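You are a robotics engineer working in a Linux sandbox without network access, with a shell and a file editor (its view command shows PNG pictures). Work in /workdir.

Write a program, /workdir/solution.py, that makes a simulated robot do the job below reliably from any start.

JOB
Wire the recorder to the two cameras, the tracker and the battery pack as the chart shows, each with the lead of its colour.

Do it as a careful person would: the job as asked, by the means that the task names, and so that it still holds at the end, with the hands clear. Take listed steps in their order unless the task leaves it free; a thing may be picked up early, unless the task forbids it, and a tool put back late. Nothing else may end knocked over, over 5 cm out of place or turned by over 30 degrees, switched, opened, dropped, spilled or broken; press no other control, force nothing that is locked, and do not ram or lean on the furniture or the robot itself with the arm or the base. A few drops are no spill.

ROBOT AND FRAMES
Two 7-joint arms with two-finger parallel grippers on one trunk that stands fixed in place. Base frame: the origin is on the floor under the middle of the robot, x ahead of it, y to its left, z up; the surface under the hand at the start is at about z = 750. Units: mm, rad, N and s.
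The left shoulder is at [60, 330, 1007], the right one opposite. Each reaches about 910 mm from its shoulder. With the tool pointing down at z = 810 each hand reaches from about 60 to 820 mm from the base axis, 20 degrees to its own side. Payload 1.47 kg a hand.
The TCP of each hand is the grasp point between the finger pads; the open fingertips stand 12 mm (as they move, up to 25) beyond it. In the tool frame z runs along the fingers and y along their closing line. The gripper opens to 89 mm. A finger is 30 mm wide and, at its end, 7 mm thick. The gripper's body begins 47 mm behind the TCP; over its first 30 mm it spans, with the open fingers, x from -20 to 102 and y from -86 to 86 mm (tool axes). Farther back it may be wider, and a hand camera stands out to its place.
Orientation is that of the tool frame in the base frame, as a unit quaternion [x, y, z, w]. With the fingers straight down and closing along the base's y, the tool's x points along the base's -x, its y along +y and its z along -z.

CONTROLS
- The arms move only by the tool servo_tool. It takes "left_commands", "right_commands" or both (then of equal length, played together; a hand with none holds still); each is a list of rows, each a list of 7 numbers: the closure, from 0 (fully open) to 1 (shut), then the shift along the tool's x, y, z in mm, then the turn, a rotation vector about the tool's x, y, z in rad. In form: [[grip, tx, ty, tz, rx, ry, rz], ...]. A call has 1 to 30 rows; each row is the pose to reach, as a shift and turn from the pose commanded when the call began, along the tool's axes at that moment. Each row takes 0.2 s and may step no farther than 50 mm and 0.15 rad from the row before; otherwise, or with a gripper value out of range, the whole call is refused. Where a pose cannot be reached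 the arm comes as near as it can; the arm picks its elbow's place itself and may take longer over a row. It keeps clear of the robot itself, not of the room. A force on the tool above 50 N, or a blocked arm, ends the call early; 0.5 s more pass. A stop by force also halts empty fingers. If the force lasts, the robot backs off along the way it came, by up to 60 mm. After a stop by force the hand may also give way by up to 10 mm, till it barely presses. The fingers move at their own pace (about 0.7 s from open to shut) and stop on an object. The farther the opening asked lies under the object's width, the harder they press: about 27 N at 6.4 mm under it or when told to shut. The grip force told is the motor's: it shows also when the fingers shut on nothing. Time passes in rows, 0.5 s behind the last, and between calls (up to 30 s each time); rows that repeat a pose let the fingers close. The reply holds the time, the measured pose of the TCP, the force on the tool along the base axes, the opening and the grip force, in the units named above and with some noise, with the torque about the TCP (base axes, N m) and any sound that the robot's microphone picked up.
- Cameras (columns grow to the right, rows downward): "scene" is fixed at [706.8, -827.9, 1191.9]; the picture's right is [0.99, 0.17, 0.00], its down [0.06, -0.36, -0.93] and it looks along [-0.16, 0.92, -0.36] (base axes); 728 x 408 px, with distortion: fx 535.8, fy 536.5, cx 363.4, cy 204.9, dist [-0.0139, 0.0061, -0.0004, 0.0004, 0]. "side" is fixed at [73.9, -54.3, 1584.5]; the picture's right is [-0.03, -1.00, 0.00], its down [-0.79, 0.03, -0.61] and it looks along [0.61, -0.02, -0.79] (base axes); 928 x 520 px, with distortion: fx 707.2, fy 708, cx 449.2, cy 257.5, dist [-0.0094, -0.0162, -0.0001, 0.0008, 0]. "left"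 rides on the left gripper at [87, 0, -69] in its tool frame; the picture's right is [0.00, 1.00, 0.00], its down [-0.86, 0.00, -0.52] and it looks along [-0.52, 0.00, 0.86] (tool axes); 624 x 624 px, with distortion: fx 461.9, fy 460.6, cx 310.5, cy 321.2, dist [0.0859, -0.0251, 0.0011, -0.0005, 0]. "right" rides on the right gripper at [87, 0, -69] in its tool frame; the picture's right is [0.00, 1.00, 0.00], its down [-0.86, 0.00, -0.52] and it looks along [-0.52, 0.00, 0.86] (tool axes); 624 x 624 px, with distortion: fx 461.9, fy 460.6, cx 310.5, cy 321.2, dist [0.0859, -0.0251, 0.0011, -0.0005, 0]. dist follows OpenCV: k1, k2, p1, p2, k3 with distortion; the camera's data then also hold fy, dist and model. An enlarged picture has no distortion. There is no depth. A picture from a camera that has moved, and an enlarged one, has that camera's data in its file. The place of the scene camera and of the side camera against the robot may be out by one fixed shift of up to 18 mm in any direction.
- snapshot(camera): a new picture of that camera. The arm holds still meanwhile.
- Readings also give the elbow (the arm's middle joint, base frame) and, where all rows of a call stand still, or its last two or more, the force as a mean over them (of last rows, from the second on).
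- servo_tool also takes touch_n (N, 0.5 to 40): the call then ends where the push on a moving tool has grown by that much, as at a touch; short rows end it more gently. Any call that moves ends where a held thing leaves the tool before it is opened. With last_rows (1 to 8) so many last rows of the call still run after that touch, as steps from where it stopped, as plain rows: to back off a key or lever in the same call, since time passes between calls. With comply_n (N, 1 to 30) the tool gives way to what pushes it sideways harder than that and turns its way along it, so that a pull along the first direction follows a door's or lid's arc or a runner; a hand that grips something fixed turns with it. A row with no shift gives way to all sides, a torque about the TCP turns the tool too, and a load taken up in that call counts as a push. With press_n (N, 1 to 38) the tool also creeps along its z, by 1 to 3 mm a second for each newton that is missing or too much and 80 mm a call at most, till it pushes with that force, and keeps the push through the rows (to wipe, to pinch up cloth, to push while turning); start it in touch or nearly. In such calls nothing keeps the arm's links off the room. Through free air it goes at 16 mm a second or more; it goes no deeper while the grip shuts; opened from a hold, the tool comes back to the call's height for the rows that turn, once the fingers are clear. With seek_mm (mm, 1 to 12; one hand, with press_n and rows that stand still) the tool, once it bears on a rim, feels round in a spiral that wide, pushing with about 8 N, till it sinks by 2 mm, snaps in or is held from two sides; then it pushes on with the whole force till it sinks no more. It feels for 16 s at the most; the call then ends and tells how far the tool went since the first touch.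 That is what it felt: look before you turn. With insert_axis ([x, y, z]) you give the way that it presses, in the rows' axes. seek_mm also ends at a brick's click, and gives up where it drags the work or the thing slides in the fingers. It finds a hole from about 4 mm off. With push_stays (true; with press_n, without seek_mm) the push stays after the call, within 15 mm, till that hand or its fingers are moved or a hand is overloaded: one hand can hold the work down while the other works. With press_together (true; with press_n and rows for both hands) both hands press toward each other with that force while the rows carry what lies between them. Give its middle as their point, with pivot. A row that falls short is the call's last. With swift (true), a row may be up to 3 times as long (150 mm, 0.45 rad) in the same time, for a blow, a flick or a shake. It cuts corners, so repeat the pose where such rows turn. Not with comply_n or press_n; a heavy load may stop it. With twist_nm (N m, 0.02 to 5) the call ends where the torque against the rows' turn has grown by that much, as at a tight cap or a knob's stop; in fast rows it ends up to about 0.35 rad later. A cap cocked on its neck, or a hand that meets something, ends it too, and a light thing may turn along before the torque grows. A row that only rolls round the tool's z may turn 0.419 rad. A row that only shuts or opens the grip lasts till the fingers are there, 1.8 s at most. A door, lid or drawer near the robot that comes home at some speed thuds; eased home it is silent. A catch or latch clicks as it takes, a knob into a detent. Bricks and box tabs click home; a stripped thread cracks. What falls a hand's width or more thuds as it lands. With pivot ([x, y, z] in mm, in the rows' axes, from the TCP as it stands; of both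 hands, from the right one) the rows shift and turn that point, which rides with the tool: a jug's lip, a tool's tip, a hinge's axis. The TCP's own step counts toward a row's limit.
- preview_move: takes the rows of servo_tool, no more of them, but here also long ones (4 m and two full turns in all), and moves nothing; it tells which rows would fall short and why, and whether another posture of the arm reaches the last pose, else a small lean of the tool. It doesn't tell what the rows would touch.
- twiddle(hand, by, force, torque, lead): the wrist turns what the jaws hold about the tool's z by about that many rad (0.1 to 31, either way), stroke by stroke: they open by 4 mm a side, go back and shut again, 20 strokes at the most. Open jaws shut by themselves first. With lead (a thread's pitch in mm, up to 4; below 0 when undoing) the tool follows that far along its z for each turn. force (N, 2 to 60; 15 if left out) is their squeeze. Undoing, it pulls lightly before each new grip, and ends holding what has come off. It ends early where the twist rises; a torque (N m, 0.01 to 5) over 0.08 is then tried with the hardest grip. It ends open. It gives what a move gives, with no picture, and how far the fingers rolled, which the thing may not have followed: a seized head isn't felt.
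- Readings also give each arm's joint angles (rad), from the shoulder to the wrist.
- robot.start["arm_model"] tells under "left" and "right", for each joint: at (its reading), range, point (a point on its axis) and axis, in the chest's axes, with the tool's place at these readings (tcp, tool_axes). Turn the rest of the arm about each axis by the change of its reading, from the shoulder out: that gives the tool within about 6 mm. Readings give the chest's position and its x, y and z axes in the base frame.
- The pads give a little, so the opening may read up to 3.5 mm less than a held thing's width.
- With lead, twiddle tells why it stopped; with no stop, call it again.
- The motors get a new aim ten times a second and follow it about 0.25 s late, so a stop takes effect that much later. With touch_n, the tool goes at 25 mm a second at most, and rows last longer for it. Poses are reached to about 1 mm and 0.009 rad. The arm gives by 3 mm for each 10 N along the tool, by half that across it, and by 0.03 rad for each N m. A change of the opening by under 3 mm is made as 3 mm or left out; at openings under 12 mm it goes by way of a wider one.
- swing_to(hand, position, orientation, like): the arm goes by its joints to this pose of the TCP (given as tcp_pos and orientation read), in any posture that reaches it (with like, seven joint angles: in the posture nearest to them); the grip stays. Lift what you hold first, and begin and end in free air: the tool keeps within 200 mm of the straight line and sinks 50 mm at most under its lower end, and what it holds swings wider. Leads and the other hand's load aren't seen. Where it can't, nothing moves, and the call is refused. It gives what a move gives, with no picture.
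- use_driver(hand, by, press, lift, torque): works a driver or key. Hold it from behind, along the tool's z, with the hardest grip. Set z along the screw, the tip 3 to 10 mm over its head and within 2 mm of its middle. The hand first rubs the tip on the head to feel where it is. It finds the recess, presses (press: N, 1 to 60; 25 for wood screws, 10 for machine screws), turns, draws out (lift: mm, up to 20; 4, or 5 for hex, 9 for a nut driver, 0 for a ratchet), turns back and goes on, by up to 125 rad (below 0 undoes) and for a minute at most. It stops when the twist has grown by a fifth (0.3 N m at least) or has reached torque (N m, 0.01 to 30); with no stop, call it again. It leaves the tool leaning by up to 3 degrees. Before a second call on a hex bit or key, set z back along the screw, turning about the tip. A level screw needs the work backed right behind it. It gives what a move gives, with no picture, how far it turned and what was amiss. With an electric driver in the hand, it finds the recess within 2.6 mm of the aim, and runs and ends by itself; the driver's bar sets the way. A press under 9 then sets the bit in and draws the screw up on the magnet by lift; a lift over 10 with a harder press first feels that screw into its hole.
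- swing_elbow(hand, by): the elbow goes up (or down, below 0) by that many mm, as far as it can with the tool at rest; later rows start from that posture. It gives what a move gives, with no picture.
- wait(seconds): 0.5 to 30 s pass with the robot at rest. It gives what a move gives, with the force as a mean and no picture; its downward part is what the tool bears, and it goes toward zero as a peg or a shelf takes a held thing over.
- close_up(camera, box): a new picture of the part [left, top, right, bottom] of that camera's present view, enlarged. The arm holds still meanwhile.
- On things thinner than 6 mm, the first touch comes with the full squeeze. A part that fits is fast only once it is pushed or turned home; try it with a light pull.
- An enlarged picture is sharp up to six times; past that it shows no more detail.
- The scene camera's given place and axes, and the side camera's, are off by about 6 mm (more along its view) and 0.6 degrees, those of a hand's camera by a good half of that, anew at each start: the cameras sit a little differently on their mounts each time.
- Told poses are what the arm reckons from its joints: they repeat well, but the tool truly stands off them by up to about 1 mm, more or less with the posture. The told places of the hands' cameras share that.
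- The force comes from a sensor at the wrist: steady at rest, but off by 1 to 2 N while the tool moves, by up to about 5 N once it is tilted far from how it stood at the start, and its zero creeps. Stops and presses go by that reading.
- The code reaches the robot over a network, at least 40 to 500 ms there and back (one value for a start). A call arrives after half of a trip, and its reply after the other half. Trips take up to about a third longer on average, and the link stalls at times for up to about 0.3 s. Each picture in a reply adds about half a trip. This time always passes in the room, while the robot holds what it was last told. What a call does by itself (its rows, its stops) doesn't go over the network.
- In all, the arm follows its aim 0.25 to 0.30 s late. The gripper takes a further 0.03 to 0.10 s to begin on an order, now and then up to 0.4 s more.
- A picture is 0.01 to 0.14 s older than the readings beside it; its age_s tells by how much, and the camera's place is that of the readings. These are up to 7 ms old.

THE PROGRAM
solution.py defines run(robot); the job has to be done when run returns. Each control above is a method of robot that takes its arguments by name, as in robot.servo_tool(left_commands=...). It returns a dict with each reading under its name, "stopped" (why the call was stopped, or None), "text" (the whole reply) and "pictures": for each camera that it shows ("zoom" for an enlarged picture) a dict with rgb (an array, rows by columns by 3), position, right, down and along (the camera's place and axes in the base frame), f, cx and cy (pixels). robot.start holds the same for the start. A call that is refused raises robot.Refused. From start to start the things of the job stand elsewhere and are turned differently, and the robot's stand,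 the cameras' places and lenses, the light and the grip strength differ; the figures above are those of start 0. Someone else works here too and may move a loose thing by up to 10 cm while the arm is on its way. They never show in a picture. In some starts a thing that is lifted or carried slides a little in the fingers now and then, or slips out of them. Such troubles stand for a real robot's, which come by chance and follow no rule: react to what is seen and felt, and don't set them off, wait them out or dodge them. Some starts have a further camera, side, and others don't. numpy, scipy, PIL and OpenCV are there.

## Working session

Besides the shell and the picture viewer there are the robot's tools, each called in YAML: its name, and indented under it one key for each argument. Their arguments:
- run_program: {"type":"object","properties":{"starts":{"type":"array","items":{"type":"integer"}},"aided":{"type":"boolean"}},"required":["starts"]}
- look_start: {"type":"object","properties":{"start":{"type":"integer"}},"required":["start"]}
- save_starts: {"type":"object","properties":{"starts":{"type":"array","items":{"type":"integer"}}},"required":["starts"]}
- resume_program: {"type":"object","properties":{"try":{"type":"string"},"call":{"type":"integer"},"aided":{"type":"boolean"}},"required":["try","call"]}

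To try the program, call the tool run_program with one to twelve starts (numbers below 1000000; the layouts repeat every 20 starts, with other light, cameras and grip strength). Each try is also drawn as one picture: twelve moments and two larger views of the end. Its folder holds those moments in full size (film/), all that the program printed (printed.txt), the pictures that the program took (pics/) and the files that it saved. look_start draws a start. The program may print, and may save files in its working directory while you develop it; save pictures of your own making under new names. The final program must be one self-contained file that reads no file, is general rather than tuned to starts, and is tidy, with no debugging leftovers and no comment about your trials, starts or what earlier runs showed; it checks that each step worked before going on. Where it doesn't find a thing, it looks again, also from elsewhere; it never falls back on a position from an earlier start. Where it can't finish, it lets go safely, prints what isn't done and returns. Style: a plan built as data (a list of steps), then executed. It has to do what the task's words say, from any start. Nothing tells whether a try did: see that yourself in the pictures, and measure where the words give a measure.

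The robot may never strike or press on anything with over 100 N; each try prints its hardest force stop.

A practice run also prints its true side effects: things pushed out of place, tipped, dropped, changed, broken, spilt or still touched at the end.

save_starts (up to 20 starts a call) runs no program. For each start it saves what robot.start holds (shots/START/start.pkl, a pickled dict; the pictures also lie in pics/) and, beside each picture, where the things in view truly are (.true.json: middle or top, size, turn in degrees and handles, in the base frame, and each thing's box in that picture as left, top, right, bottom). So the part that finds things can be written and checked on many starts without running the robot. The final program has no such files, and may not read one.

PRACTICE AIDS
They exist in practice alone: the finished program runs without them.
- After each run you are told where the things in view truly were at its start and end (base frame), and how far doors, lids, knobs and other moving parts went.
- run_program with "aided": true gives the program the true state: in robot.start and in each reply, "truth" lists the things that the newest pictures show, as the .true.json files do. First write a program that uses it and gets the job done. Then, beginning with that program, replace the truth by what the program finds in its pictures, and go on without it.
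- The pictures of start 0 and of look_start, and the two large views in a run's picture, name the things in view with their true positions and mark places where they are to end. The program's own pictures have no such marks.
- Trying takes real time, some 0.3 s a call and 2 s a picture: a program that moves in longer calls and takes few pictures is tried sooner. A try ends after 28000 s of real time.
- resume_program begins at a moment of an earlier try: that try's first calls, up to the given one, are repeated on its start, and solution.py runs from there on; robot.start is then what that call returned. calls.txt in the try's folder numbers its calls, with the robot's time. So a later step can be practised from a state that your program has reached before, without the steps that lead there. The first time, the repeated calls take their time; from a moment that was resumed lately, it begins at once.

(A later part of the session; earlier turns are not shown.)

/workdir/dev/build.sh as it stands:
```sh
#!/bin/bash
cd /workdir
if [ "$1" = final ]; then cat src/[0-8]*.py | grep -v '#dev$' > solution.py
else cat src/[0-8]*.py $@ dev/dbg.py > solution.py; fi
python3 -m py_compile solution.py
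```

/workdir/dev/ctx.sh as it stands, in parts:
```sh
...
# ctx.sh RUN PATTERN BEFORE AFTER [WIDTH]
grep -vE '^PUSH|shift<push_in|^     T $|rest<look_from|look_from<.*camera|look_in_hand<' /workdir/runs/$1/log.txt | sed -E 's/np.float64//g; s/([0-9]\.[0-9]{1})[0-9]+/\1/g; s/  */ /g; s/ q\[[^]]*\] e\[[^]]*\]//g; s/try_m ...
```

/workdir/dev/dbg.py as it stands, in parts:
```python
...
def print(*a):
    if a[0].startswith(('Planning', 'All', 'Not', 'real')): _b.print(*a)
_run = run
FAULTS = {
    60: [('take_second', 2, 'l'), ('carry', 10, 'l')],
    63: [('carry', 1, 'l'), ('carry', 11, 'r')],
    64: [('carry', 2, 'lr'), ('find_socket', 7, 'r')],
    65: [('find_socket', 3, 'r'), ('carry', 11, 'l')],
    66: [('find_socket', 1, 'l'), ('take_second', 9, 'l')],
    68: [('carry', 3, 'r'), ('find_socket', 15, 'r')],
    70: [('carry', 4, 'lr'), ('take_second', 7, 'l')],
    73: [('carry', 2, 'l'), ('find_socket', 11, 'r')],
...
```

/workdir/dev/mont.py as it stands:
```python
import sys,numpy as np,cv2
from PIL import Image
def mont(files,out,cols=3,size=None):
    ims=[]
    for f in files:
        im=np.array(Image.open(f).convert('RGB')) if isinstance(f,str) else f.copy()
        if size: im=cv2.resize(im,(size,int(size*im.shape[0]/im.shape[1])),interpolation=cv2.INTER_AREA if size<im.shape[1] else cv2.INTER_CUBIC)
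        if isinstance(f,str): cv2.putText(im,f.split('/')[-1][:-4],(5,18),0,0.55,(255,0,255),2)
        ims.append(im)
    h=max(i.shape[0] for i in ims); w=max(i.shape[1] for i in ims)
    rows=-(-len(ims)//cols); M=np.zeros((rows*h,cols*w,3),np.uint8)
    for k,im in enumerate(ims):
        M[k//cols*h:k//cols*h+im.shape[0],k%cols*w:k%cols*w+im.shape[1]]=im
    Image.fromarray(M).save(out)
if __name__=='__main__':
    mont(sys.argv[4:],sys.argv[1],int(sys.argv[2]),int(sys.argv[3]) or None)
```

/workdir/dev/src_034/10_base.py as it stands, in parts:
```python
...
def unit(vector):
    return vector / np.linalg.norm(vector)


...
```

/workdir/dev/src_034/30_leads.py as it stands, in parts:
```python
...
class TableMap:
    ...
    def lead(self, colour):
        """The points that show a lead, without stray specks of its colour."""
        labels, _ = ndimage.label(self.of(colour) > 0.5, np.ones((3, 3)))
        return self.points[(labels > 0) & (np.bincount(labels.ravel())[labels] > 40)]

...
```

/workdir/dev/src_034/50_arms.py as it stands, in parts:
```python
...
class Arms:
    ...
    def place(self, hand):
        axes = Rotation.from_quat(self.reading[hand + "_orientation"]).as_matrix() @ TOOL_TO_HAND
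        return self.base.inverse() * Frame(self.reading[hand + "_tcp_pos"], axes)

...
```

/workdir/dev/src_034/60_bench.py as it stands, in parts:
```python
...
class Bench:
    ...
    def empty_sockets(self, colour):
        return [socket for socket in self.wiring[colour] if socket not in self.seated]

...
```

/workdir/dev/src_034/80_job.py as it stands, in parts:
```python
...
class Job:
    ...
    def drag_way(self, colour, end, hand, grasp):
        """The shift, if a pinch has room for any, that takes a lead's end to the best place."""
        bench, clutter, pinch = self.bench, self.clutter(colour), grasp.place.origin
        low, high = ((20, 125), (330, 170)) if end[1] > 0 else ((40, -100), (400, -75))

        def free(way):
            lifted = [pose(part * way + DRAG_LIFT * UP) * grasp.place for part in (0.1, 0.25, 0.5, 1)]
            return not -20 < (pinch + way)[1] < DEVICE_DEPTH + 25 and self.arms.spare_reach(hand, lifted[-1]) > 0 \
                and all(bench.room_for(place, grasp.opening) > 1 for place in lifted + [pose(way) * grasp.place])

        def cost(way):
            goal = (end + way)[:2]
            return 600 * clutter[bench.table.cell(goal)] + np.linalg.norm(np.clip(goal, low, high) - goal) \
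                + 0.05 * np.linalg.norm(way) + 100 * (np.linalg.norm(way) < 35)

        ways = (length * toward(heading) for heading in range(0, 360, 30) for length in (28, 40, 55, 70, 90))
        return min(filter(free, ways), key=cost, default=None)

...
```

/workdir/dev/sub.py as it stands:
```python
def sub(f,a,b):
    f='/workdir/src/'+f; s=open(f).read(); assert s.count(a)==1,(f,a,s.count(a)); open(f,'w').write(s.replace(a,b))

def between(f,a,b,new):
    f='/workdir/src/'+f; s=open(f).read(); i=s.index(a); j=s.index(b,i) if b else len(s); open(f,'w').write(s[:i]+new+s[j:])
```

```bash
cd /workdir; grep -n "FAULT" runs/035_start60/log.txt; n=$(grep -n "FAULT" runs/035_start60/log.txt | head -1 | cut -d: -f1); sed -n "$((n-22)),$((n+45))p" runs/035_start60/log.txt | sed -E 's/np.float64//g; s/([0-9]\.[0-9]{2})[0-9]+/\1/g; s/  */ /g; s/ q\[[^]]*\]//g' | cut -c1-250
```

```text
79:FAULT ['take_second', 0, 'l']
848:FAULT ['carry', 0, 'l']
LEAD yellow [('network', array([-15., 105., 7.]), -168, False, (0.11)), ('network', array([359., 182., 7.]), 10, False, (0.08))] {}
EFFORT {'red': 55, 'green': (18.70), 'blue': (32.59), 'yellow': (46.37)}
STEP lay the blue lead ready
STEP take one of its plugs
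123s 48 jaws<hover_over<look_at_plug | L [-139.5 39.2 260.3] [175.4 0.1 0.0] F[-0.1 0.2 0.0] w34.8/0 e[-528 201 440]
126s 49 try_move<look_from<hover_over | L [34.8 236.7 135.2] [177.9 -0.1 0.2] F[0.1 -0.4 0.1] w34.8/0 e[-391 227 404]
127s 50 rest<look_from<hover_over {'seconds': 0.5} | L [34.6 237.0 135.2] [178.0 -0.3 0.1] F[-0.2 0.1 -0.2] w34.8/0 e[-393 227 405] | R [471.4 -49.3 239.5] [-169.6 -0.0 -0.3] F[0.1 0.0 0.1] w88.7/0 e[148 -328 465]
51 look_from<hover_over<look_at_plug {'camera': 'left'}
SEEN blue USB-C False [ 36.34 239.91 5. ] [179. -0. 0.] 0.10
GRASP [ 40.3 237.83 25.7 ] [178.8 -0. 0. ] 21 2.11
130s 52 jaws<close_on<pick | L [34.2 237.1 135.1] [178.0 -0.1 -0.0] F[-0.1 0.1 -0.1] w20.7/0 e[-392 226 405]
131s 53 try_move<move<close_on | L [40.8 237.4 102.0] [178.8 -0.1 -0.0] F[-0.2 -0.2 0.2] w20.7/0 e[-383 230 394]
135s 54 try_move<close_on<pick {'touch_n': 5} | L [40.5 237.8 30.7] [178.9 -0.3 0.0] F[0.1 0.0 0.1] w20.7/0 e[-376 242 363]
137s 55 try_move<close_on<pick {'touch_n': 5} | L [39.7 237.5 25.3] [178.9 0.5 0.3] F[0.0 -0.1 0.3] w20.7/0 e[-373 242 361] || stopped in row 3 (left hand): the force on the tool changed by as much as was asked; the commanded pose now lies on the row
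139s 56 shift<close_on<pick | L [40.9 237.4 26.4] [178.9 0.5 0.3] F[-0.1 -0.1 -0.2] w20.7/0 e[-371 242 362]
140s 57 jaws<close_on<pick | L [40.9 237.5 26.4] [178.9 0.5 0.3] F[-0.1 -0.1 -0.2] w14.1/28 e[-372 241 362]
142s 58 try_move<move<pick | L [41.3 237.0 101.3] [178.9 0.5 0.3] F[-0.1 0.3 -0.1] w14.1/28 e[-380 231 392]
59 look_in_hand<sits_well<take {'camera': 'left', 'box': [203, 336, 430, 563]}
GRIP left USB-C 14.1 [ 20.25 -0. -21.21] -1.6 0.27 [ 0. -0.48 -0.33]
STEP take its other plug
TOW [416.25 231.84 5.5 ] [258.68 204.06 5.5 ] 190
146s 60 try_move<move<take_second | L [111.1 177.0 210.4] [-169.9 0.1 -0.1] F[0.1 -0.1 -0.1] w14.1/27 e[-313 179 421]
FAULT ['take_second', 0, 'l']
151s 61 try_move<move<take_second | L [-46.0 149.4 209.5] [-170.0 -0.1 -0.3] F[-0.1 -0.1 0.0] w0.0/22 e[-469 201 452]
TROUBLE the blue plug slipped out of the left hand
153s 62 rest<clear_hands<recover {'seconds': 0.5} | L [-46.0 149.4 209.5] [-170.0 -0.1 -0.3] F[-0.2 0.1 0.0] w0.0/23 e[-469 201 452] | R [471.3 -49.3 239.5] [-169.6 -0.0 -0.3] F[-0.2 0.4 -0.3] w88.7/0 e[148 -328 465]
154s 63 jaws<let_go<clear_hands | L [-46.0 149.4 209.5] [-170.0 -0.1 -0.3] F[-0.1 -0.0 0.0] w10.1/0 e[-469 201 452]
156s 64 shift<let_go<clear_hands | L [-46.2 149.6 234.9] [-170.0 -0.1 -0.3] F[-0.4 -0.0 0.2] w10.1/0 e[-469 195 459]
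157s 65 shift<let_go<clear_hands | L [-46.5 148.8 285.0] [-170.0 -0.1 -0.3] F[-0.1 -0.2 0.0] w10.1/0 e[-466 186 468]
159s 66 try_move<park<clear_hands | L [-139.4 40.4 259.7] [175.1 -0.4 -0.2] F[0.2 0.1 0.4] w10.1/0 e[-528 203 436]
STEP look over the table
161s 67 jaws<survey<execute | L [-139.3 40.4 259.7] [175.1 -0.2 0.2] F[-0.1 -0.0 0.2] w88.3/0 e[-526 203 436]
165s 68 try_move<look_from<survey | L [90.6 13.6 235.9] [90.3 -31.1 0.3] F[0.3 -0.8 -0.5] w88.7/0 e[-310 224 334]
166s 69 rest<look_from<survey {'seconds': 0.5} | L [89.9 13.9 235.7] [90.2 -31.0 0.1] F[0.2 -0.6 -0.4] w88.7/0 e[-311 224 334] | R [471.2 -49.1 239.4] [-169.6 -0.0 -0.3] F[-0.2 0.2 -0.4] w88.7/0 e[148 -328 465]
70 look_from<survey<execute {'camera': 'left'}
172s 71 try_move<look_from<survey | L [90.8 79.9 237.2] [-113.4 -31.2 0.2] F[-0.4 0.4 -0.1] w88.7/0 e[-356 108 504]
174s 72 try_move<look_from<survey | L [90.2 90.9 236.1] [-89.6 -30.9 0.1] F[-0.6 0.6 0.3] w88.7/0 e[-313 92 491]
175s 73 rest<look_from<survey {'seconds': 0.5} | L [90.2 90.8 235.9] [-89.8 -30.9 0.0] F[-0.7 0.6 0.2] w88.3/0 e[-313 92 491] | R [471.1 -49.1 239.4] [-169.6 -0.0 -0.3] F[-0.1 0.5 -0.7] w88.7/0 e[148 -328 465]
74 look_from<survey<execute {'camera': 'left'}
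180s 75 try_move<park<survey | L [-139.4 38.8 261.0] [174.8 0.1 0.0] F[-0.1 -0.0 -0.1] w88.3/0 e[-501 231 404]
182s 76 settle<park<survey {'hand': 'left', 'position': [328.42, 150.62, 1010.35], 'like': [-1.43, 0.87, 2.33, 2.37, -0.59, 1.48, 0.3], 'orientation': [0.90, -0.42, 0.0, 0.0]} | L [-139.8 39.0 260.7] [174.9 0.2 -0.2] F[-0.3 -0.0 -0.1] w88.7/0 e[-545 
184s 77 try_move<look_from<survey | R [312.0 -50.7 237.1] [-179.9 -30.9 -0.2] F[-0.1 -0.1 0.1] w88.7/0 e[35 -431 548]
185s 78 rest<look_from<survey {'seconds': 0.5} | L [-139.6 39.2 260.6] [174.9 0.2 -0.2] F[-0.2 0.1 -0.1] w88.7/0 e[-545 165 470] | R [312.3 -50.2 237.1] [-179.8 -30.7 -0.1] F[-0.1 0.1 -0.4] w88.7/0 e[34 -430 547]
79 look_from<survey<execute {'camera': 'right'}
190s 80 try_move<look_from<survey | R [389.9 90.4 235.6] [-89.8 -30.8 0.6] F[-0.2 -0.2 -0.3] w88.7/0 e[125 -353 495]
191s 81 rest<look_from<survey {'seconds': 0.5} | L [-139.6 39.2 260.6] [174.9 0.2 -0.2] F[-0.1 0.1 -0.1] w88.7/0 e[-545 165 470] | R [390.0 90.2 236.0] [-89.8 -30.8 0.6] F[0.0 0.0 -0.2] w88.7/0 e[125 -353 495]
82 look_from<survey<execute {'camera': 'right'}
196s 83 try_move<park<survey | R [470.9 -49.0 240.0] [-169.8 0.1 -0.1] F[-0.3 0.6 -0.5] w88.7/0 e[147 -326 464]
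LEAD red [('USB-A', array([61., 63., 6.]), -174, False, (0.12)), ('USB-C', array([441., 109., 5.]), 7, False, (0.06))] {}
LEAD green [('barrel', array([ 51., 176., 6.]), 174, False, (0.09)), ('barrel', array([435., 173., 6.]), 4, False, (0.09))] {'blue': 79, 'yellow': 273}
LEAD blue [('USB-A', array([117., 186., 6.]), 23, False, (0.12))] {}
LEAD yellow [('network', array([-15., 105., 7.]), -168, False, (0.11)), ('network', array([359., 182., 7.]), 11, False, (0.08))] {}
EFFORT {'red': 55, 'green': (49.58), 'blue': 80, 'yellow': (46.31)}
STEP lay the yellow lead ready
STEP take one of its plugs
205s 84 jaws<hover_over<look_at_plug | L [-139.6 39.2 260.7] [174.9 0.2 -0.2] F[-0.1 -0.0 -0.1] w35.1/0 e[-545 165 469]
207s 85 try_move<look_from<hover_over | L [-14.4 104.0 135.1] [-167.6 0.2 0.1] F[0.1 -0.5 0.2] w35.1/0 e[-417 141 502]
208s 86 rest<look_from<hover_over {'seconds': 0.5} | L [-14.4 104.2 135.2] [-167.6 -0.1 0.1] F[-0.1 -0.0 -0.1] w35.1/0 e[-419 141 502] | R [471.0 -49.0 240.1] [-169.7 0.0 -0.1] F[0.1 0.1 -0.4] w88.7/0 e[147 -326 464]
87 look_from<hover_over<look_at_plug {'camera': 'left'}
SEEN yellow network False [-16.19 106.22 7. ] [-168. -0. 0.] 0.11
GRASP [ -6.2 109.94 28.73] [-167.88 8. 4. ] 22 16.31
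211s 88 jaws<close_on<pick | L [-14.4 104.2 135.2] [-167.6 -0.1 0.1] F[-0.1 -0.1 -0.1] w22.4/0 e[-419 141 502]
213s 89 try_move<move<close_on | L [3.3 116.0 102.8] [-168.1 8.2 4.2] F[-0.2 -0.2 -0.3] w22.4/0 e[-373 167 469]
216s 90 try_move<close_on<pick {'touch_n': 5} | L [-4.9 110.7 34.8] [-168.0 7.8 3.9] F[0.1 -0.1 -0.1] w22.4/0 e[-359 181 449]
218s 91 try_move<close_on<pick {'touch_n': 5} | L [-6.2 108.9 28.6] [-167.4 8.1 3.9] F[0.0 -0.1 -0.2] w22.4/0 e[-356 182 448]
220s 92 jaws<close_on<pick | L [-6.0 109.0 28.9] [-167.5 8.0 3.9] F[-0.1 -0.1 -0.1] w16.3/28 e[-356 182 448]
221s 93 try_move<move<pick | L [3.2 116.3 102.5] [-167.5 8.0 3.9] F[-0.1 -0.1 -0.7] w16.3/28 e[-373 166 470]
94 look_in_hand<sits_well<take {'camera': 'left', 'box': [204, 331, 430, 557]}
```

```bash
cd /workdir; ls runs/035_start60/pics | head -60 | tr '\n' ' '; cat dev/pic.py
```

```text
000_left.json 000_left.png 000_right.json 000_right.png 000_scene.json 000_scene.png 000_side.json 000_side.png 008_right.json 008_right.png 013_right.json 013_right.png 017_right.json 017_right.png 021_right.json 021_right.png 027_left.json 027_left.png 030_left.json 030_left.png 034_left.json 034_left.png 038_left.json 038_left.png 042_left.json 042_left.png 046_left.json 046_left.png 051_left.json 051_left.png 056_right.json 056_right.png 060_right.json 060_right.png 067_left.json 067_left.png 077_zoom.json 077_zoom.png 093_left.json 093_left.png 098_left.json 098_left.png 1000_right.json 1000_right.png 104_right.json 104_right.png 107_right.json 107_right.png 114_left.json 114_left.png 122_zoom.json 122_zoom.png 129_right.json 129_right.png 136_right.json 136_right.png 143_right.json 143_right.png 146_right.json 146_right.png # pic.py RUN PATTERN [first count cols size]: pictures just before log lines that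 match
import sys,re,os
sys.path.insert(0,'/workdir/dev')
from mont import mont
run=sys.argv[1]; P=f'/workdir/runs/{run}/pics'
pics=sorted((f for f in os.listdir(P) if f.endswith('.png') and not f.startswith('000')),key=lambda f:int(f.split('_')[0]))
k=-1; out=[]
for l in open(f'/workdir/runs/{run}/log.txt'):
    if "{'camera'" in l: k+=1
    if re.search(sys.argv[2],l) and k>=0 and pics[k] not in [o[0] for o in out]: out.append((pics[k],re.sub(r' +',' ',re.sub(r'(\.\d\d)\d+',r'\1',l.strip()))[:90]))
a=[int(x) for x in sys.argv[3:]]+[0,12,4,380][len(sys.argv)-3:]
print(len(out)); out=out[a[0]:a[0]+a[1]]
for o in out: print(*o)
mont([P+'/'+o[0] for o in out],'/workdir/v/a.png',a[2],a[3])
```

```bash
cd /workdir; python3 dev/pic.py 035_start60 "^[0-9]+ look_from<survey" 0 12 4 400
```

```text
88
046_left.png 35 look_from<survey<execute {'camera': 'left'}
051_left.png 39 look_from<survey<execute {'camera': 'left'}
056_right.png 43 look_from<survey<execute {'camera': 'right'}
060_right.png 46 look_from<survey<execute {'camera': 'right'}
093_left.png 70 look_from<survey<execute {'camera': 'left'}
098_left.png 74 look_from<survey<execute {'camera': 'left'}
104_right.png 79 look_from<survey<execute {'camera': 'right'}
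107_right.png 82 look_from<survey<execute {'camera': 'right'}
230_left.png 192 look_from<survey<execute {'camera': 'left'}
234_left.png 196 look_from<survey<execute {'camera': 'left'}
241_right.png 202 look_from<survey<execute {'camera': 'right'}
244_right.png 205 look_from<survey<execute {'camera': 'right'}
```

View /workdir/v/a.png

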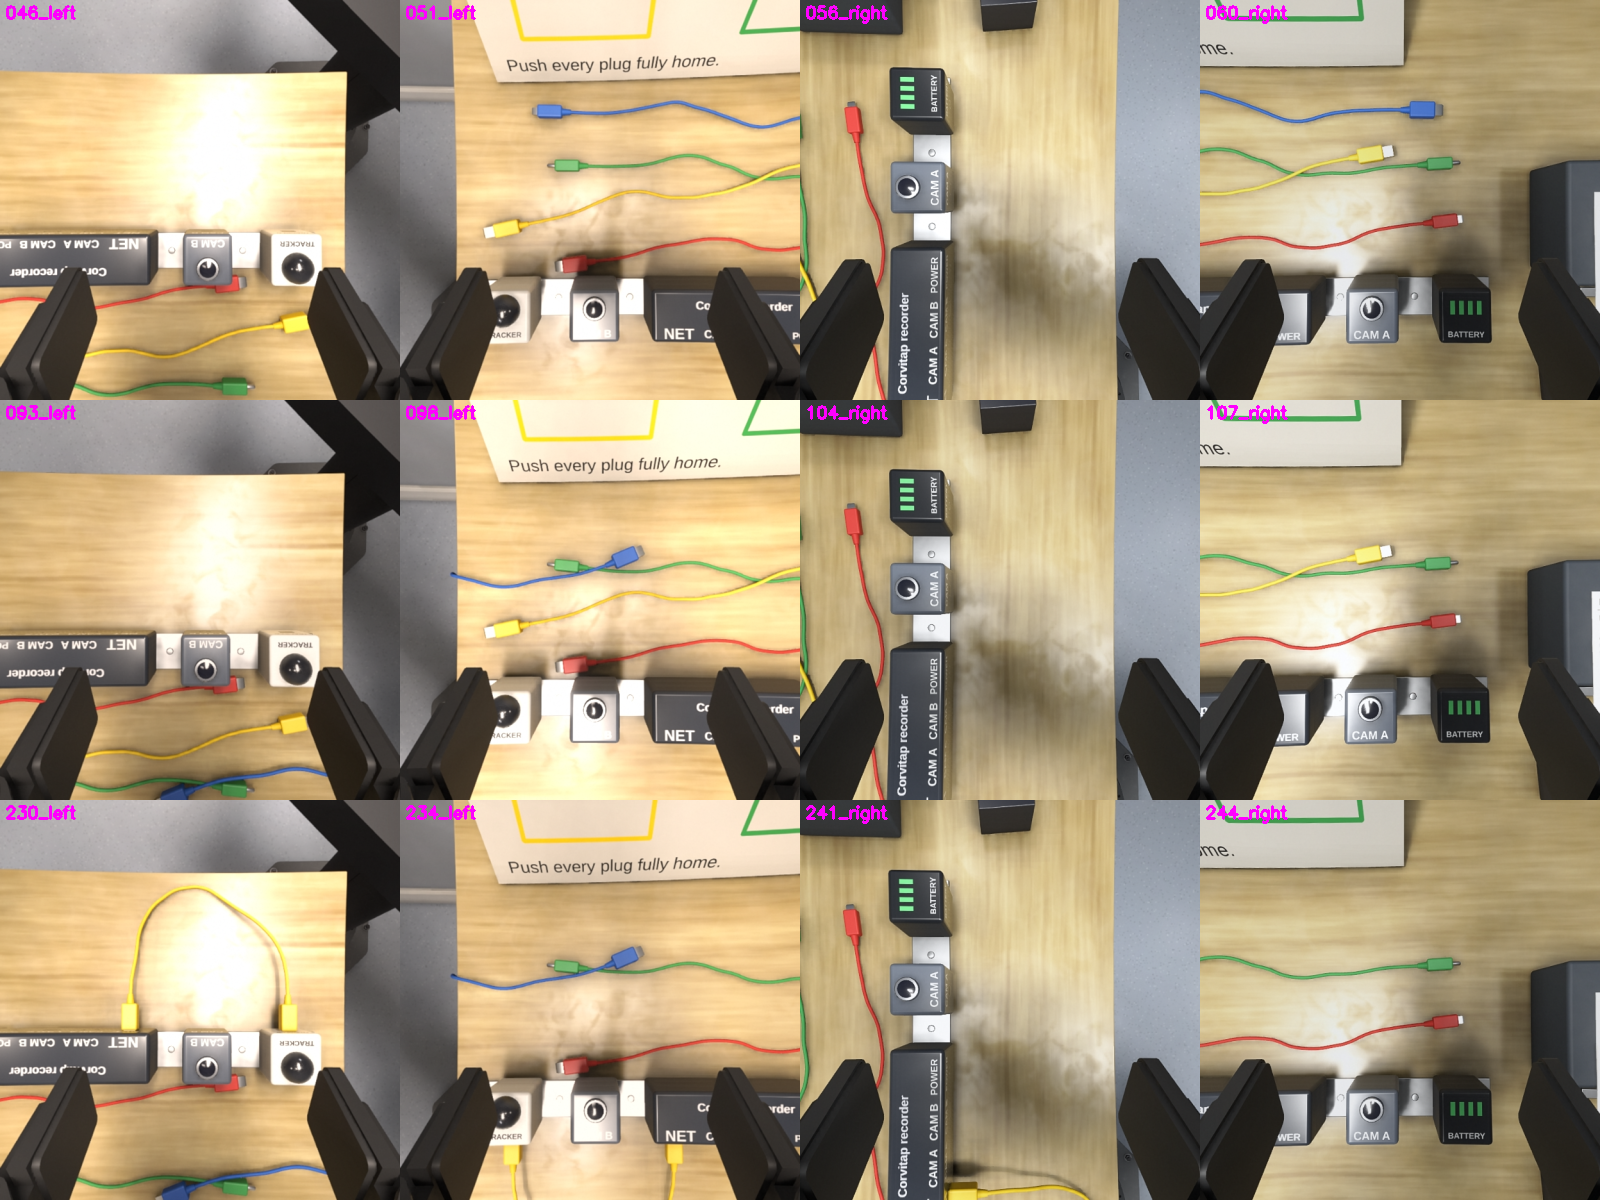

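```bash
cd /workdir; grep -nE "^(STEP|LEAD|EFFORT|DRAG|GRASP|SEEN|TROUBLE|PUT|HANG|TOW)" runs/035_start60/log.txt | sed -E 's/np.float64//g; s/([0-9]\.[0-9]{2})[0-9]+/\1/g; s/  */ /g' | awk -F: '$1>255 && $1<620' | cut -c1-200
```

```text
276:STEP check the sockets and look over the table
298:LEAD red [('USB-A', array([61., 63., 6.]), -174, False, (0.11)), ('USB-C', array([441., 109., 5.]), 7, False, (0.07))] {}
299:LEAD green [('barrel', array([ 51., 177., 6.]), 174, False, (0.09)), ('barrel', array([435., 173., 6.]), 4, False, (0.09))] {'blue': 79}
300:LEAD blue [('USB-A', array([117., 186., 6.]), 23, False, (0.12))] {}
301:STEP lay the red lead ready
302:DRAG left [61.26 62.83 5.5 ] [ 0. 70. 0.] [42.5 61.5 29.7] 32
304:GRASP [42.5 61.5 29.7] [180. -0. 0.] 32 5.16
337:LEAD red [('USB-A', array([ 61., 130., 6.]), -179, False, (0.07)), ('USB-C', array([441., 109., 5.]), 7, False, (0.07))] {}
338:LEAD green [('barrel', array([ 51., 177., 6.]), 174, False, (0.09)), ('barrel', array([435., 173., 6.]), 3, False, (0.1))] {'blue': 80}
339:LEAD blue [('USB-A', array([117., 186., 6.]), 23, False, (0.12))] {}
340:STEP take one of its plugs
345:SEEN red USB-A False [ 62.28 131.69 5.5 ] [-179. -0. 0.] 0.08
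346:GRASP [ 67.78 131.75 25.7 ] [-179.31 -0. 0. ] 28 -8.4
356:STEP take its other plug
357:TOW [441.47 109.07 5. ] [311.96 120.4 5. ] 175
364:SEEN red USB-C False [314.26 121.17 5. ] [-7. -0. 0.] 0.07
368:SEEN red USB-C False [314.22 121.34 5. ] [-7. -0. 0.] 0.06
369:GRASP [310.25 121.83 25.7 ] [172.96 -0. 0. ] 25 -7.5
378:STEP carry it over the rail
383:STEP plug it into the recorder CAM A socket
424:STEP plug it into the camera A socket
558:STEP check the sockets and look over the table
581:LEAD green [('barrel', array([ 51., 177., 6.]), 174, False, (0.1)), ('barrel', array([435., 172., 6.]), 4, False, (0.09))] {'blue': 79}
582:LEAD blue [('USB-A', array([117., 186., 6.]), 23, False, (0.12))] {}
583:STEP lay the blue lead ready
584:DRAG left [117.43 186.46 5.5 ] [-35. -60.62 0. ] [124.75 186.5 29.7 ] 36
586:GRASP [124.75 186.5 29.7 ] [180. -0. 0.] 36 -4.32
```

```bash
cd /workdir; sed -n 584,660p runs/035_start60/log.txt | sed -E 's/np.float64//g; s/([0-9]\.[0-9]{2})[0-9]+/\1/g; s/  */ /g; s/ q\[[^]]*\]//g; s/ e\[[^]]*\]//g' | grep -v survey | cut -c1-200;  python3 dev/pic.py 035_start60 "^[0-9]+ look_from<survey" 16 8 4 400
```

```text
DRAG left [117.43 186.46 5.5 ] [-35. -60.62 0. ] [124.75 186.5 29.7 ] 36
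738s 388 try_move<move<drag | L [124.6 186.3 141.5] [-179.9 -0.1 -0.0] F[-0.6 -0.0 0.0] w88.7/0
GRASP [124.75 186.5 29.7 ] [180. -0. 0.] 36 -4.32
739s 389 jaws<close_on<drag | L [124.5 186.7 141.3] [-179.8 -0.1 -0.0] F[-0.1 -0.2 -0.3] w35.9/0
741s 390 try_move<move<close_on | L [125.7 185.7 105.2] [-179.9 -0.1 -0.0] F[0.0 -0.1 -0.5] w35.9/0
745s 391 try_move<close_on<drag {'touch_n': 5} | L [125.0 186.5 34.8] [-179.8 -0.1 -0.0] F[-0.1 -0.3 -0.2] w35.9/0
746s 392 try_move<close_on<drag {'touch_n': 5} | L [124.7 186.7 30.4] [-179.8 -0.1 -0.0] F[0.1 -0.4 -0.2] w35.9/0
748s 393 jaws<close_on<drag | L [124.7 186.7 30.5] [179.7 -0.1 -0.0] F[0.1 -0.2 -0.3] w16.7/28
749s 394 try_move<drag<drag_clear {'touch_n': 8} | L [124.7 185.8 44.5] [-179.8 -0.0 0.0] F[-0.4 0.1 -0.5] w16.7/28
753s 395 try_move<drag<drag_clear {'touch_n': 8} | L [90.5 124.9 45.3] [-179.8 -0.1 -0.0] F[-0.1 -0.2 -0.3] w16.7/27
754s 396 try_move<drag<drag_clear {'touch_n': 8} | L [90.2 125.5 32.2] [-179.8 -0.1 -0.0] F[-0.2 -0.2 -0.4] w16.7/28
756s 397 jaws<let_go<drag | L [90.2 125.5 32.4] [-179.8 0.3 -0.2] F[-0.2 -0.2 -0.3] w26.8/0
757s 398 shift<let_go<drag | L [89.9 126.3 57.4] [-179.8 0.3 -0.2] F[-0.2 -0.2 -0.4] w26.8/0
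759s 399 shift<let_go<drag | L [89.7 126.5 107.3] [-179.9 0.4 0.2] F[-0.1 -0.1 -0.4] w26.8/0
760s 400 try_move<rise<park | L [90.4 126.6 130.1] [-179.8 0.4 0.2] F[-0.4 -0.0 -0.5] w26.8/0
763s 401 try_move<park<drag | L [-140.5 40.1 260.2] [174.9 -0.1 -0.4] F[-0.5 -0.2 -0.1] w26.8/0
SOCKET recorder CAM A [204.93 3.3 35. ] 90.19 0.20
SOCKET camera A [365.27 3.8 35. ] 90.17 0.20
SOCKET tracker [-0.54 1.18 35. ] 90.84 0.11
SOCKET recorder NET [165.64 1.43 35. ] 88.83 0.15
LEAD green [('barrel', array([ 61., 208., 6.]), 145, False, (0.09)), ('barrel', array([435., 173., 6.]), 3, False, (0.09))] {}
LEAD blue [('USB-C', array([ 39., 137., 7.]), -6, True, (0.1))] {}
DRAG left [ 39.2 137.09 7. ] [40. 0. 0.] [ 39.01 137.1 25.7 ] 23
807s 419 try_move<move<drag | L [39.0 137.2 136.0] [174.1 0.1 0.0] F[-0.1 0.1 -0.3] w88.7/0
GRASP [ 39.01 137.1 25.7 ] [173.94 -0. 0. ] 23 -5.49
808s 420 jaws<close_on<drag | L [39.5 136.9 135.6] [174.1 -0.1 -0.0] F[-0.2 -0.2 -0.4] w22.8/0
810s 421 try_move<move<close_on | L [40.0 136.1 102.1] [174.1 -0.1 -0.0] F[0.1 -0.3 -0.2] w22.8/0
814s 422 try_move<close_on<drag {'touch_n': 5} | L [38.3 135.9 31.0] [174.1 -0.1 -0.0] F[0.0 -0.1 -0.3] w22.8/0
815s 423 try_move<close_on<drag {'touch_n': 5} | L [40.2 137.6 25.8] [174.1 0.1 0.4] F[0.1 -0.1 -0.3] w22.8/0
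816s 424 shift<close_on<drag | L [39.5 136.5 25.9] [174.1 0.0 0.3] F[0.1 -0.1 -0.4] w22.8/0
818s 425 jaws<close_on<drag | L [38.4 137.2 25.7] [174.1 0.0 0.3] F[0.1 -0.1 -0.4] w11.2/28
820s 426 try_move<drag<drag_clear {'touch_n': 8} | L [40.1 135.8 41.7] [173.7 0.3 -0.3] F[0.3 -0.7 -0.4] w11.2/28
822s 427 try_move<drag<drag_clear {'touch_n': 8} | L [79.0 136.5 40.8] [173.9 0.1 0.0] F[-0.5 -0.2 -0.5] w11.2/28
824s 428 try_move<drag<drag_clear {'touch_n': 8} | L [79.8 136.5 27.8] [174.4 0.1 0.0] F[-0.4 -0.1 -0.4] w10.8/28
825s 429 jaws<let_go<drag | L [79.1 136.7 28.5] [174.4 -0.2 0.2] F[-0.3 -0.1 -0.4] w20.7/0
826s 430 shift<let_go<drag | L [78.9 137.3 52.6] [174.4 -0.2 0.2] F[-0.2 -0.1 -0.4] w20.7/0
828s 431 shift<let_go<drag | L [79.2 137.5 102.8] [174.5 -0.2 0.2] F[-0.1 0.1 -0.5] w20.7/0
830s 432 try_move<rise<park | L [78.9 136.8 130.6] [174.4 -0.2 0.2] F[-0.1 0.1 -0.2] w20.7/0
832s 433 try_move<park<drag | L [-139.2 40.5 260.1] [174.9 -0.5 0.0] F[-0.1 -0.1 -0.5] w20.7/0
SOCKET recorder CAM A [205.1 3.32 35. ] 89.99 0.22
SOCKET camera A [365.51 4.15 35. ] 90.01 0.20
SOCKET tracker [-0.39 0.95 35. ] 90.81 0.11
88
422_left.png 373 look_from<survey<execute {'camera': 'left'}
426_left.png 377 look_from<survey<execute {'camera': 'left'}
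432_right.png 383 look_from<survey<execute {'camera': 'right'}
436_right.png 386 look_from<survey<execute {'camera': 'right'}
456_left.png 405 look_from<survey<make_ready {'camera': 'left'}
460_left.png 409 look_from<survey<make_ready {'camera': 'left'}
465_right.png 414 look_from<survey<make_ready {'camera': 'right'}
468_right.png 417 look_from<survey<make_ready {'camera': 'right'}
```

View /workdir/v/a.png

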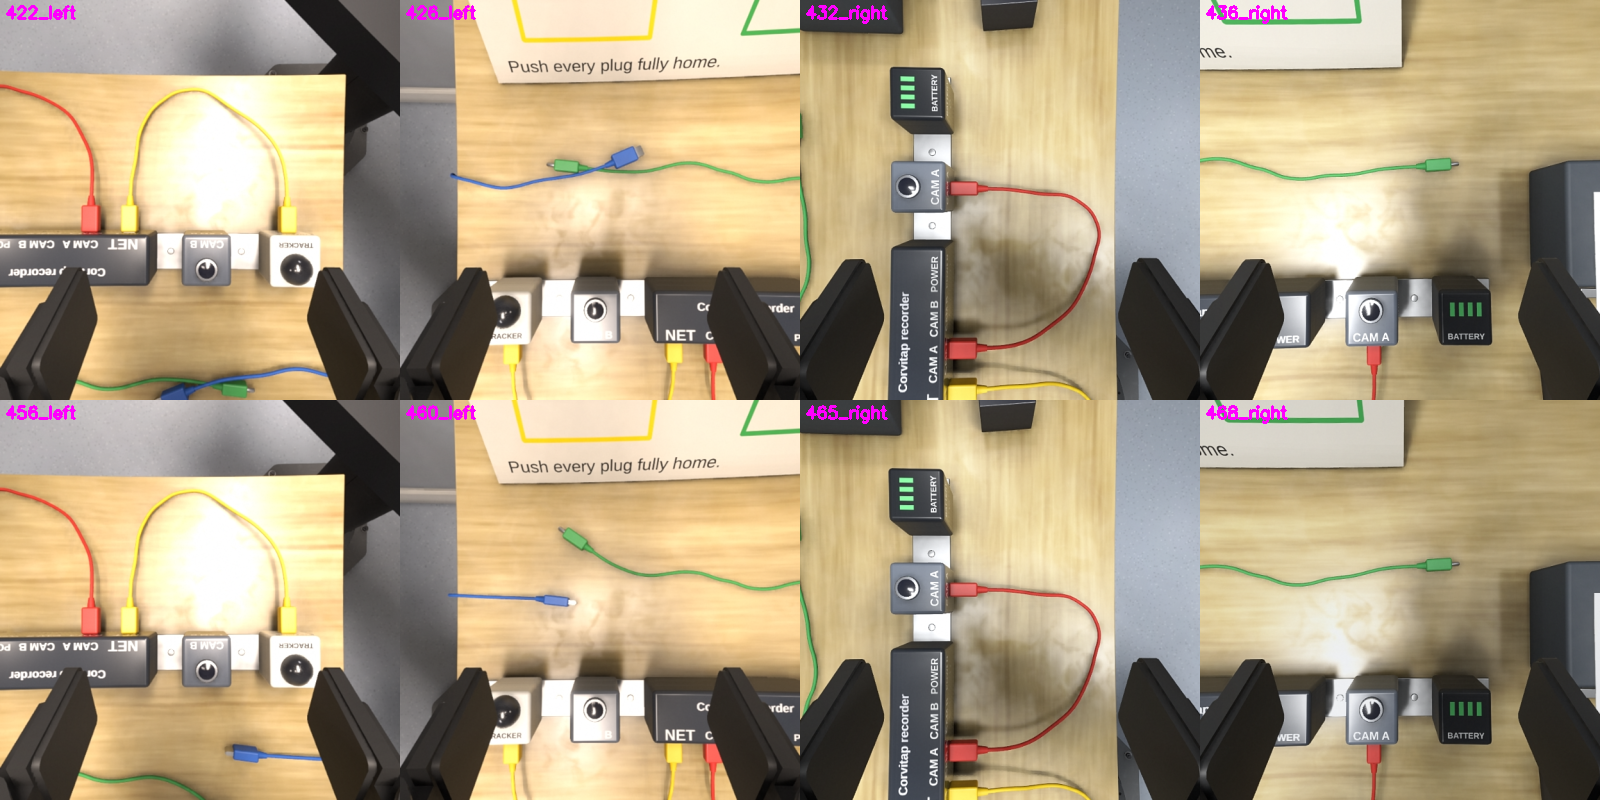

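```bash
cd /workdir; for f in runs/*/log.txt; do if ! grep -q "^FAULT" $f && grep -q "slipped" $f; then echo $f; grep -B1 "slipped" $f | sed -E 's/ q\[[^]]*\]//g; s/ e\[[^]]*\]//g' | cut -c1-260; fi; done; echo; grep -l slipped runs/027*/printed.txt; ls -d runs/* | wc -l
```

```text
runs/024_start39/log.txt
492s 341 try_move<move<pick  | L [89.4 239.1 103.4] [171.8 -0.1 -4.0] F[0.4 0.2 -0.3] w0.0/22 || stopped in row 4 (left hand): the held thing left the tool; the commanded pose is now the measured one
TROUBLE the blue plug slipped out of the left hand
runs/025_start49/log.txt
317s 195 try_move<move<pick  | R [284.5 119.4 102.3] [162.7 0.2 3.7] F[0.1 -0.2 -0.2] w0.0/19 || stopped in row 4 (right hand): the held thing left the tool; the commanded pose is now the measured one
TROUBLE the red plug slipped out of the right hand
runs/029_start209/log.txt
667s 416 try_move<move<let_hang  | R [280.8 108.3 297.7] [-122.5 -5.3 -12.1] F[-0.2 0.1 0.0] w0.0/23 || heard: thud / stopped in row 12 (right hand): the held thing left the tool; the commanded pose is now the measured one
TROUBLE the yellow plug slipped out of the right hand
runs/032_start215/log.txt
538s 376 try_move<move<pick  | R [263.6 119.5 92.2] [157.8 0.0 0.2] F[0.2 0.5 0.6] w0.0/20 || stopped in row 4 (right hand): the held thing left the tool; the commanded pose is now the measured one
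TROUBLE the red plug slipped out of the right hand

runs/027_start209/printed.txt
130
```

```bash
cd /workdir; cat runs/03[23]*/log.txt | grep "^TOW" | sed -E 's/[][]/ /g' | python3 -c "
import sys,numpy as np
R=np.array([[float(x) for x in l.split()[1:]] for l in sys.stdin])
h=np.radians(R[:,6]); H=R[:,3:5]+310*np.c_[np.cos(h),np.sin(h)]
for r,hh in sorted(zip(R.tolist(),H.tolist()),key=lambda x:x[1][0]): print(np.round(r[:2]),np.round(r[3:5]),r[6],np.round(hh))
" | awk 'NR%2==1'
```

```text
[245.  89.] [104. 140.] 160.0 [-187.  246.]
[225. 204.] [165. 169.] 210.0 [-104.   14.]
[378.  59.] [208. 120.] 160.0 [-83. 226.]
[272. 130.] [225. 147.] 160.0 [-66. 253.]
[238. 171.] [220. 163.] 205.0 [-61.  32.]
[395. 223.] [235. 164.] 200.0 [-56.  58.]
[349. 207.] [236. 166.] 200.0 [-55.  60.]
[396.  62.] [237. 121.] 160.0 [-55. 227.]
[257.  89.] [238.  96.] 160.0 [-53. 202.]
[447. 232.] [229. 131.] 205.0 [-51.  -0.]
[321. 233.] [217. 173.] 210.0 [-51.  18.]
[363.  77.] [241. 121.] 160.0 [-50. 227.]
[338. 181.] [251. 157.] 195.0 [-48.  77.]
[415. 233.] [257. 205.] 190.0 [-48. 151.]
[252. 163.] [233. 155.] 205.0 [-47.  24.]
[291. 170.] [244. 153.] 200.0 [-47.  47.]
[252. 162.] [234. 153.] 205.0 [-47.  22.]
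[455. 210.] [253. 155.] 195.0 [-47.  75.]
[350. 188.] [254. 162.] 195.0 [-46.  82.]
[368. 176.] [246. 132.] 200.0 [-45.  26.]
[390. 196.] [255. 159.] 195.0 [-44.  79.]
[291. 115.] [261. 120.] 170.0 [-44. 174.]
[291. 115.] [261. 120.] 170.0 [-44. 174.]
[363. 182.] [257. 153.] 195.0 [-42.  73.]
[353. 196.] [249. 158.] 200.0 [-42.  52.]
[357. 183.] [260. 157.] 195.0 [-40.  77.]
[357.  84.] [253. 122.] 160.0 [-38. 228.]
[344.  88.] [259. 119.] 160.0 [-32. 225.]
[414. 238.] [251. 162.] 205.0 [-30.  31.]
[479. 231.] [263. 153.] 200.0 [-29.  47.]
[377.  79.] [264. 120.] 160.0 [-27. 226.]
[482.  90.] [266. 169.] 160.0 [-25. 275.]
[476. 229.] [269. 153.] 200.0 [-22.  47.]
[434. 173.] [286. 147.] 190.0 [-19.  94.]
[518. 209.] [286. 146.] 195.0 [-14.  66.]
[453. 241.] [263. 131.] 210.0 [ -6. -24.]
[488. 194.] [295. 142.] 195.0 [-4. 62.]
[471. 167.] [304. 138.] 190.0 [-1. 84.]
[489. 152.] [310. 136.] 185.0 [  1. 109.]
[483. 118.] [313. 133.] 175.0 [  4. 160.]
[452.  65.] [301. 120.] 160.0 [ 10. 226.]
[408. 107.] [320. 123.] 170.0 [ 14. 176.]
[449. 106.] [320. 128.] 170.0 [ 15. 182.]
[461. 170.] [317. 131.] 195.0 [17. 51.]
[456. 121.] [336. 121.] 180.0 [ 26. 121.]
[471. 149.] [334. 125.] 190.0 [28. 71.]
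[400. 104.] [332. 122.] 165.0 [ 32. 202.]
```

```bash
cd /workdir; python3 - <<'E'
exec(open('/workdir/dev/sub.py').read())
sub('80_job.py', '''        """The shift, if a pinch has room for any, that takes a lead's end to the best place."""
        bench, clutter, pinch = self.bench, self.clutter(colour), grasp.place.origin
        low, high = ((20, 125), (330, 170)) if end[1] > 0 else ((40, -100), (400, -75))
''', '''        """The shift, if a pinch has room for any, that takes a lead's end to the best place.

        Another end that can't be seen may hang over the table's edge, so the lead is then drawn along."""
        bench, clutter, pinch = self.bench, self.clutter(colour), grasp.place.origin
        low, high = ((20, 125), (330, 170)) if end[1] > 0 else ((40, -100), (400, -75))
        one_unseen = 0 < len(bench.leads[colour].plugs) < len(bench.empty_sockets(colour))
        along = one_unseen * unit(end - bench.table.lead(colour).mean(0))
''')
sub('80_job.py', '''                + 0.05 * np.linalg.norm(way) + 100 * (np.linalg.norm(way) < 35)''',
 '''                + 0.05 * np.linalg.norm(way) + 100 * (np.linalg.norm(way) < 35) - 0.8 * way @ along''')
E
dev/build.sh; python3 dev/lint.py | head; grep -n "" runs/035_start60/calls.txt | sed -n 385,392p | cut -c1-160
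```

```text
undefined set()
unused ['last'] ['_']
unknown members set()
long [1588, 1591, 1604, 1613, 1614, 1615, 1620, 1637]
385:385 720.0 s snapshot
386:386 723.6 s servo_tool
387:387 725.0 s wait
388:388 725.5 s snapshot
389:389 730.0 s servo_tool
390:390 737.6 s servo_tool
391:391 739.4 s servo_tool
392:392 740.6 s servo_tool
```

```bash
cd /workdir; python3 - <<'E'
s=open('dev/dbg.py').read()
s=s.replace("FAULTS = {\n","FAULTS = {\n    61: [('take_second', 2, 'l'), ('take_second', 6, 'l')],\n    62: [('take_second', 2, 'l'), ('take_second', 8, 'l')],\n    67: [('take_second', 4, 'l'), ('take_second', 8, 'l')],\n    69: [('take_second', 2, 'l'), ('take_second', 6, 'l')],\n    71: [('take_second', 4, 'l'), ('take_second', 10, 'l')],\n    74: [('take_second', 2, 'l'), ('take_second', 8, 'l')],\n")
open('dev/dbg.py','w').write(s)
E
dev/build.sh
```

```text
(no output)
```

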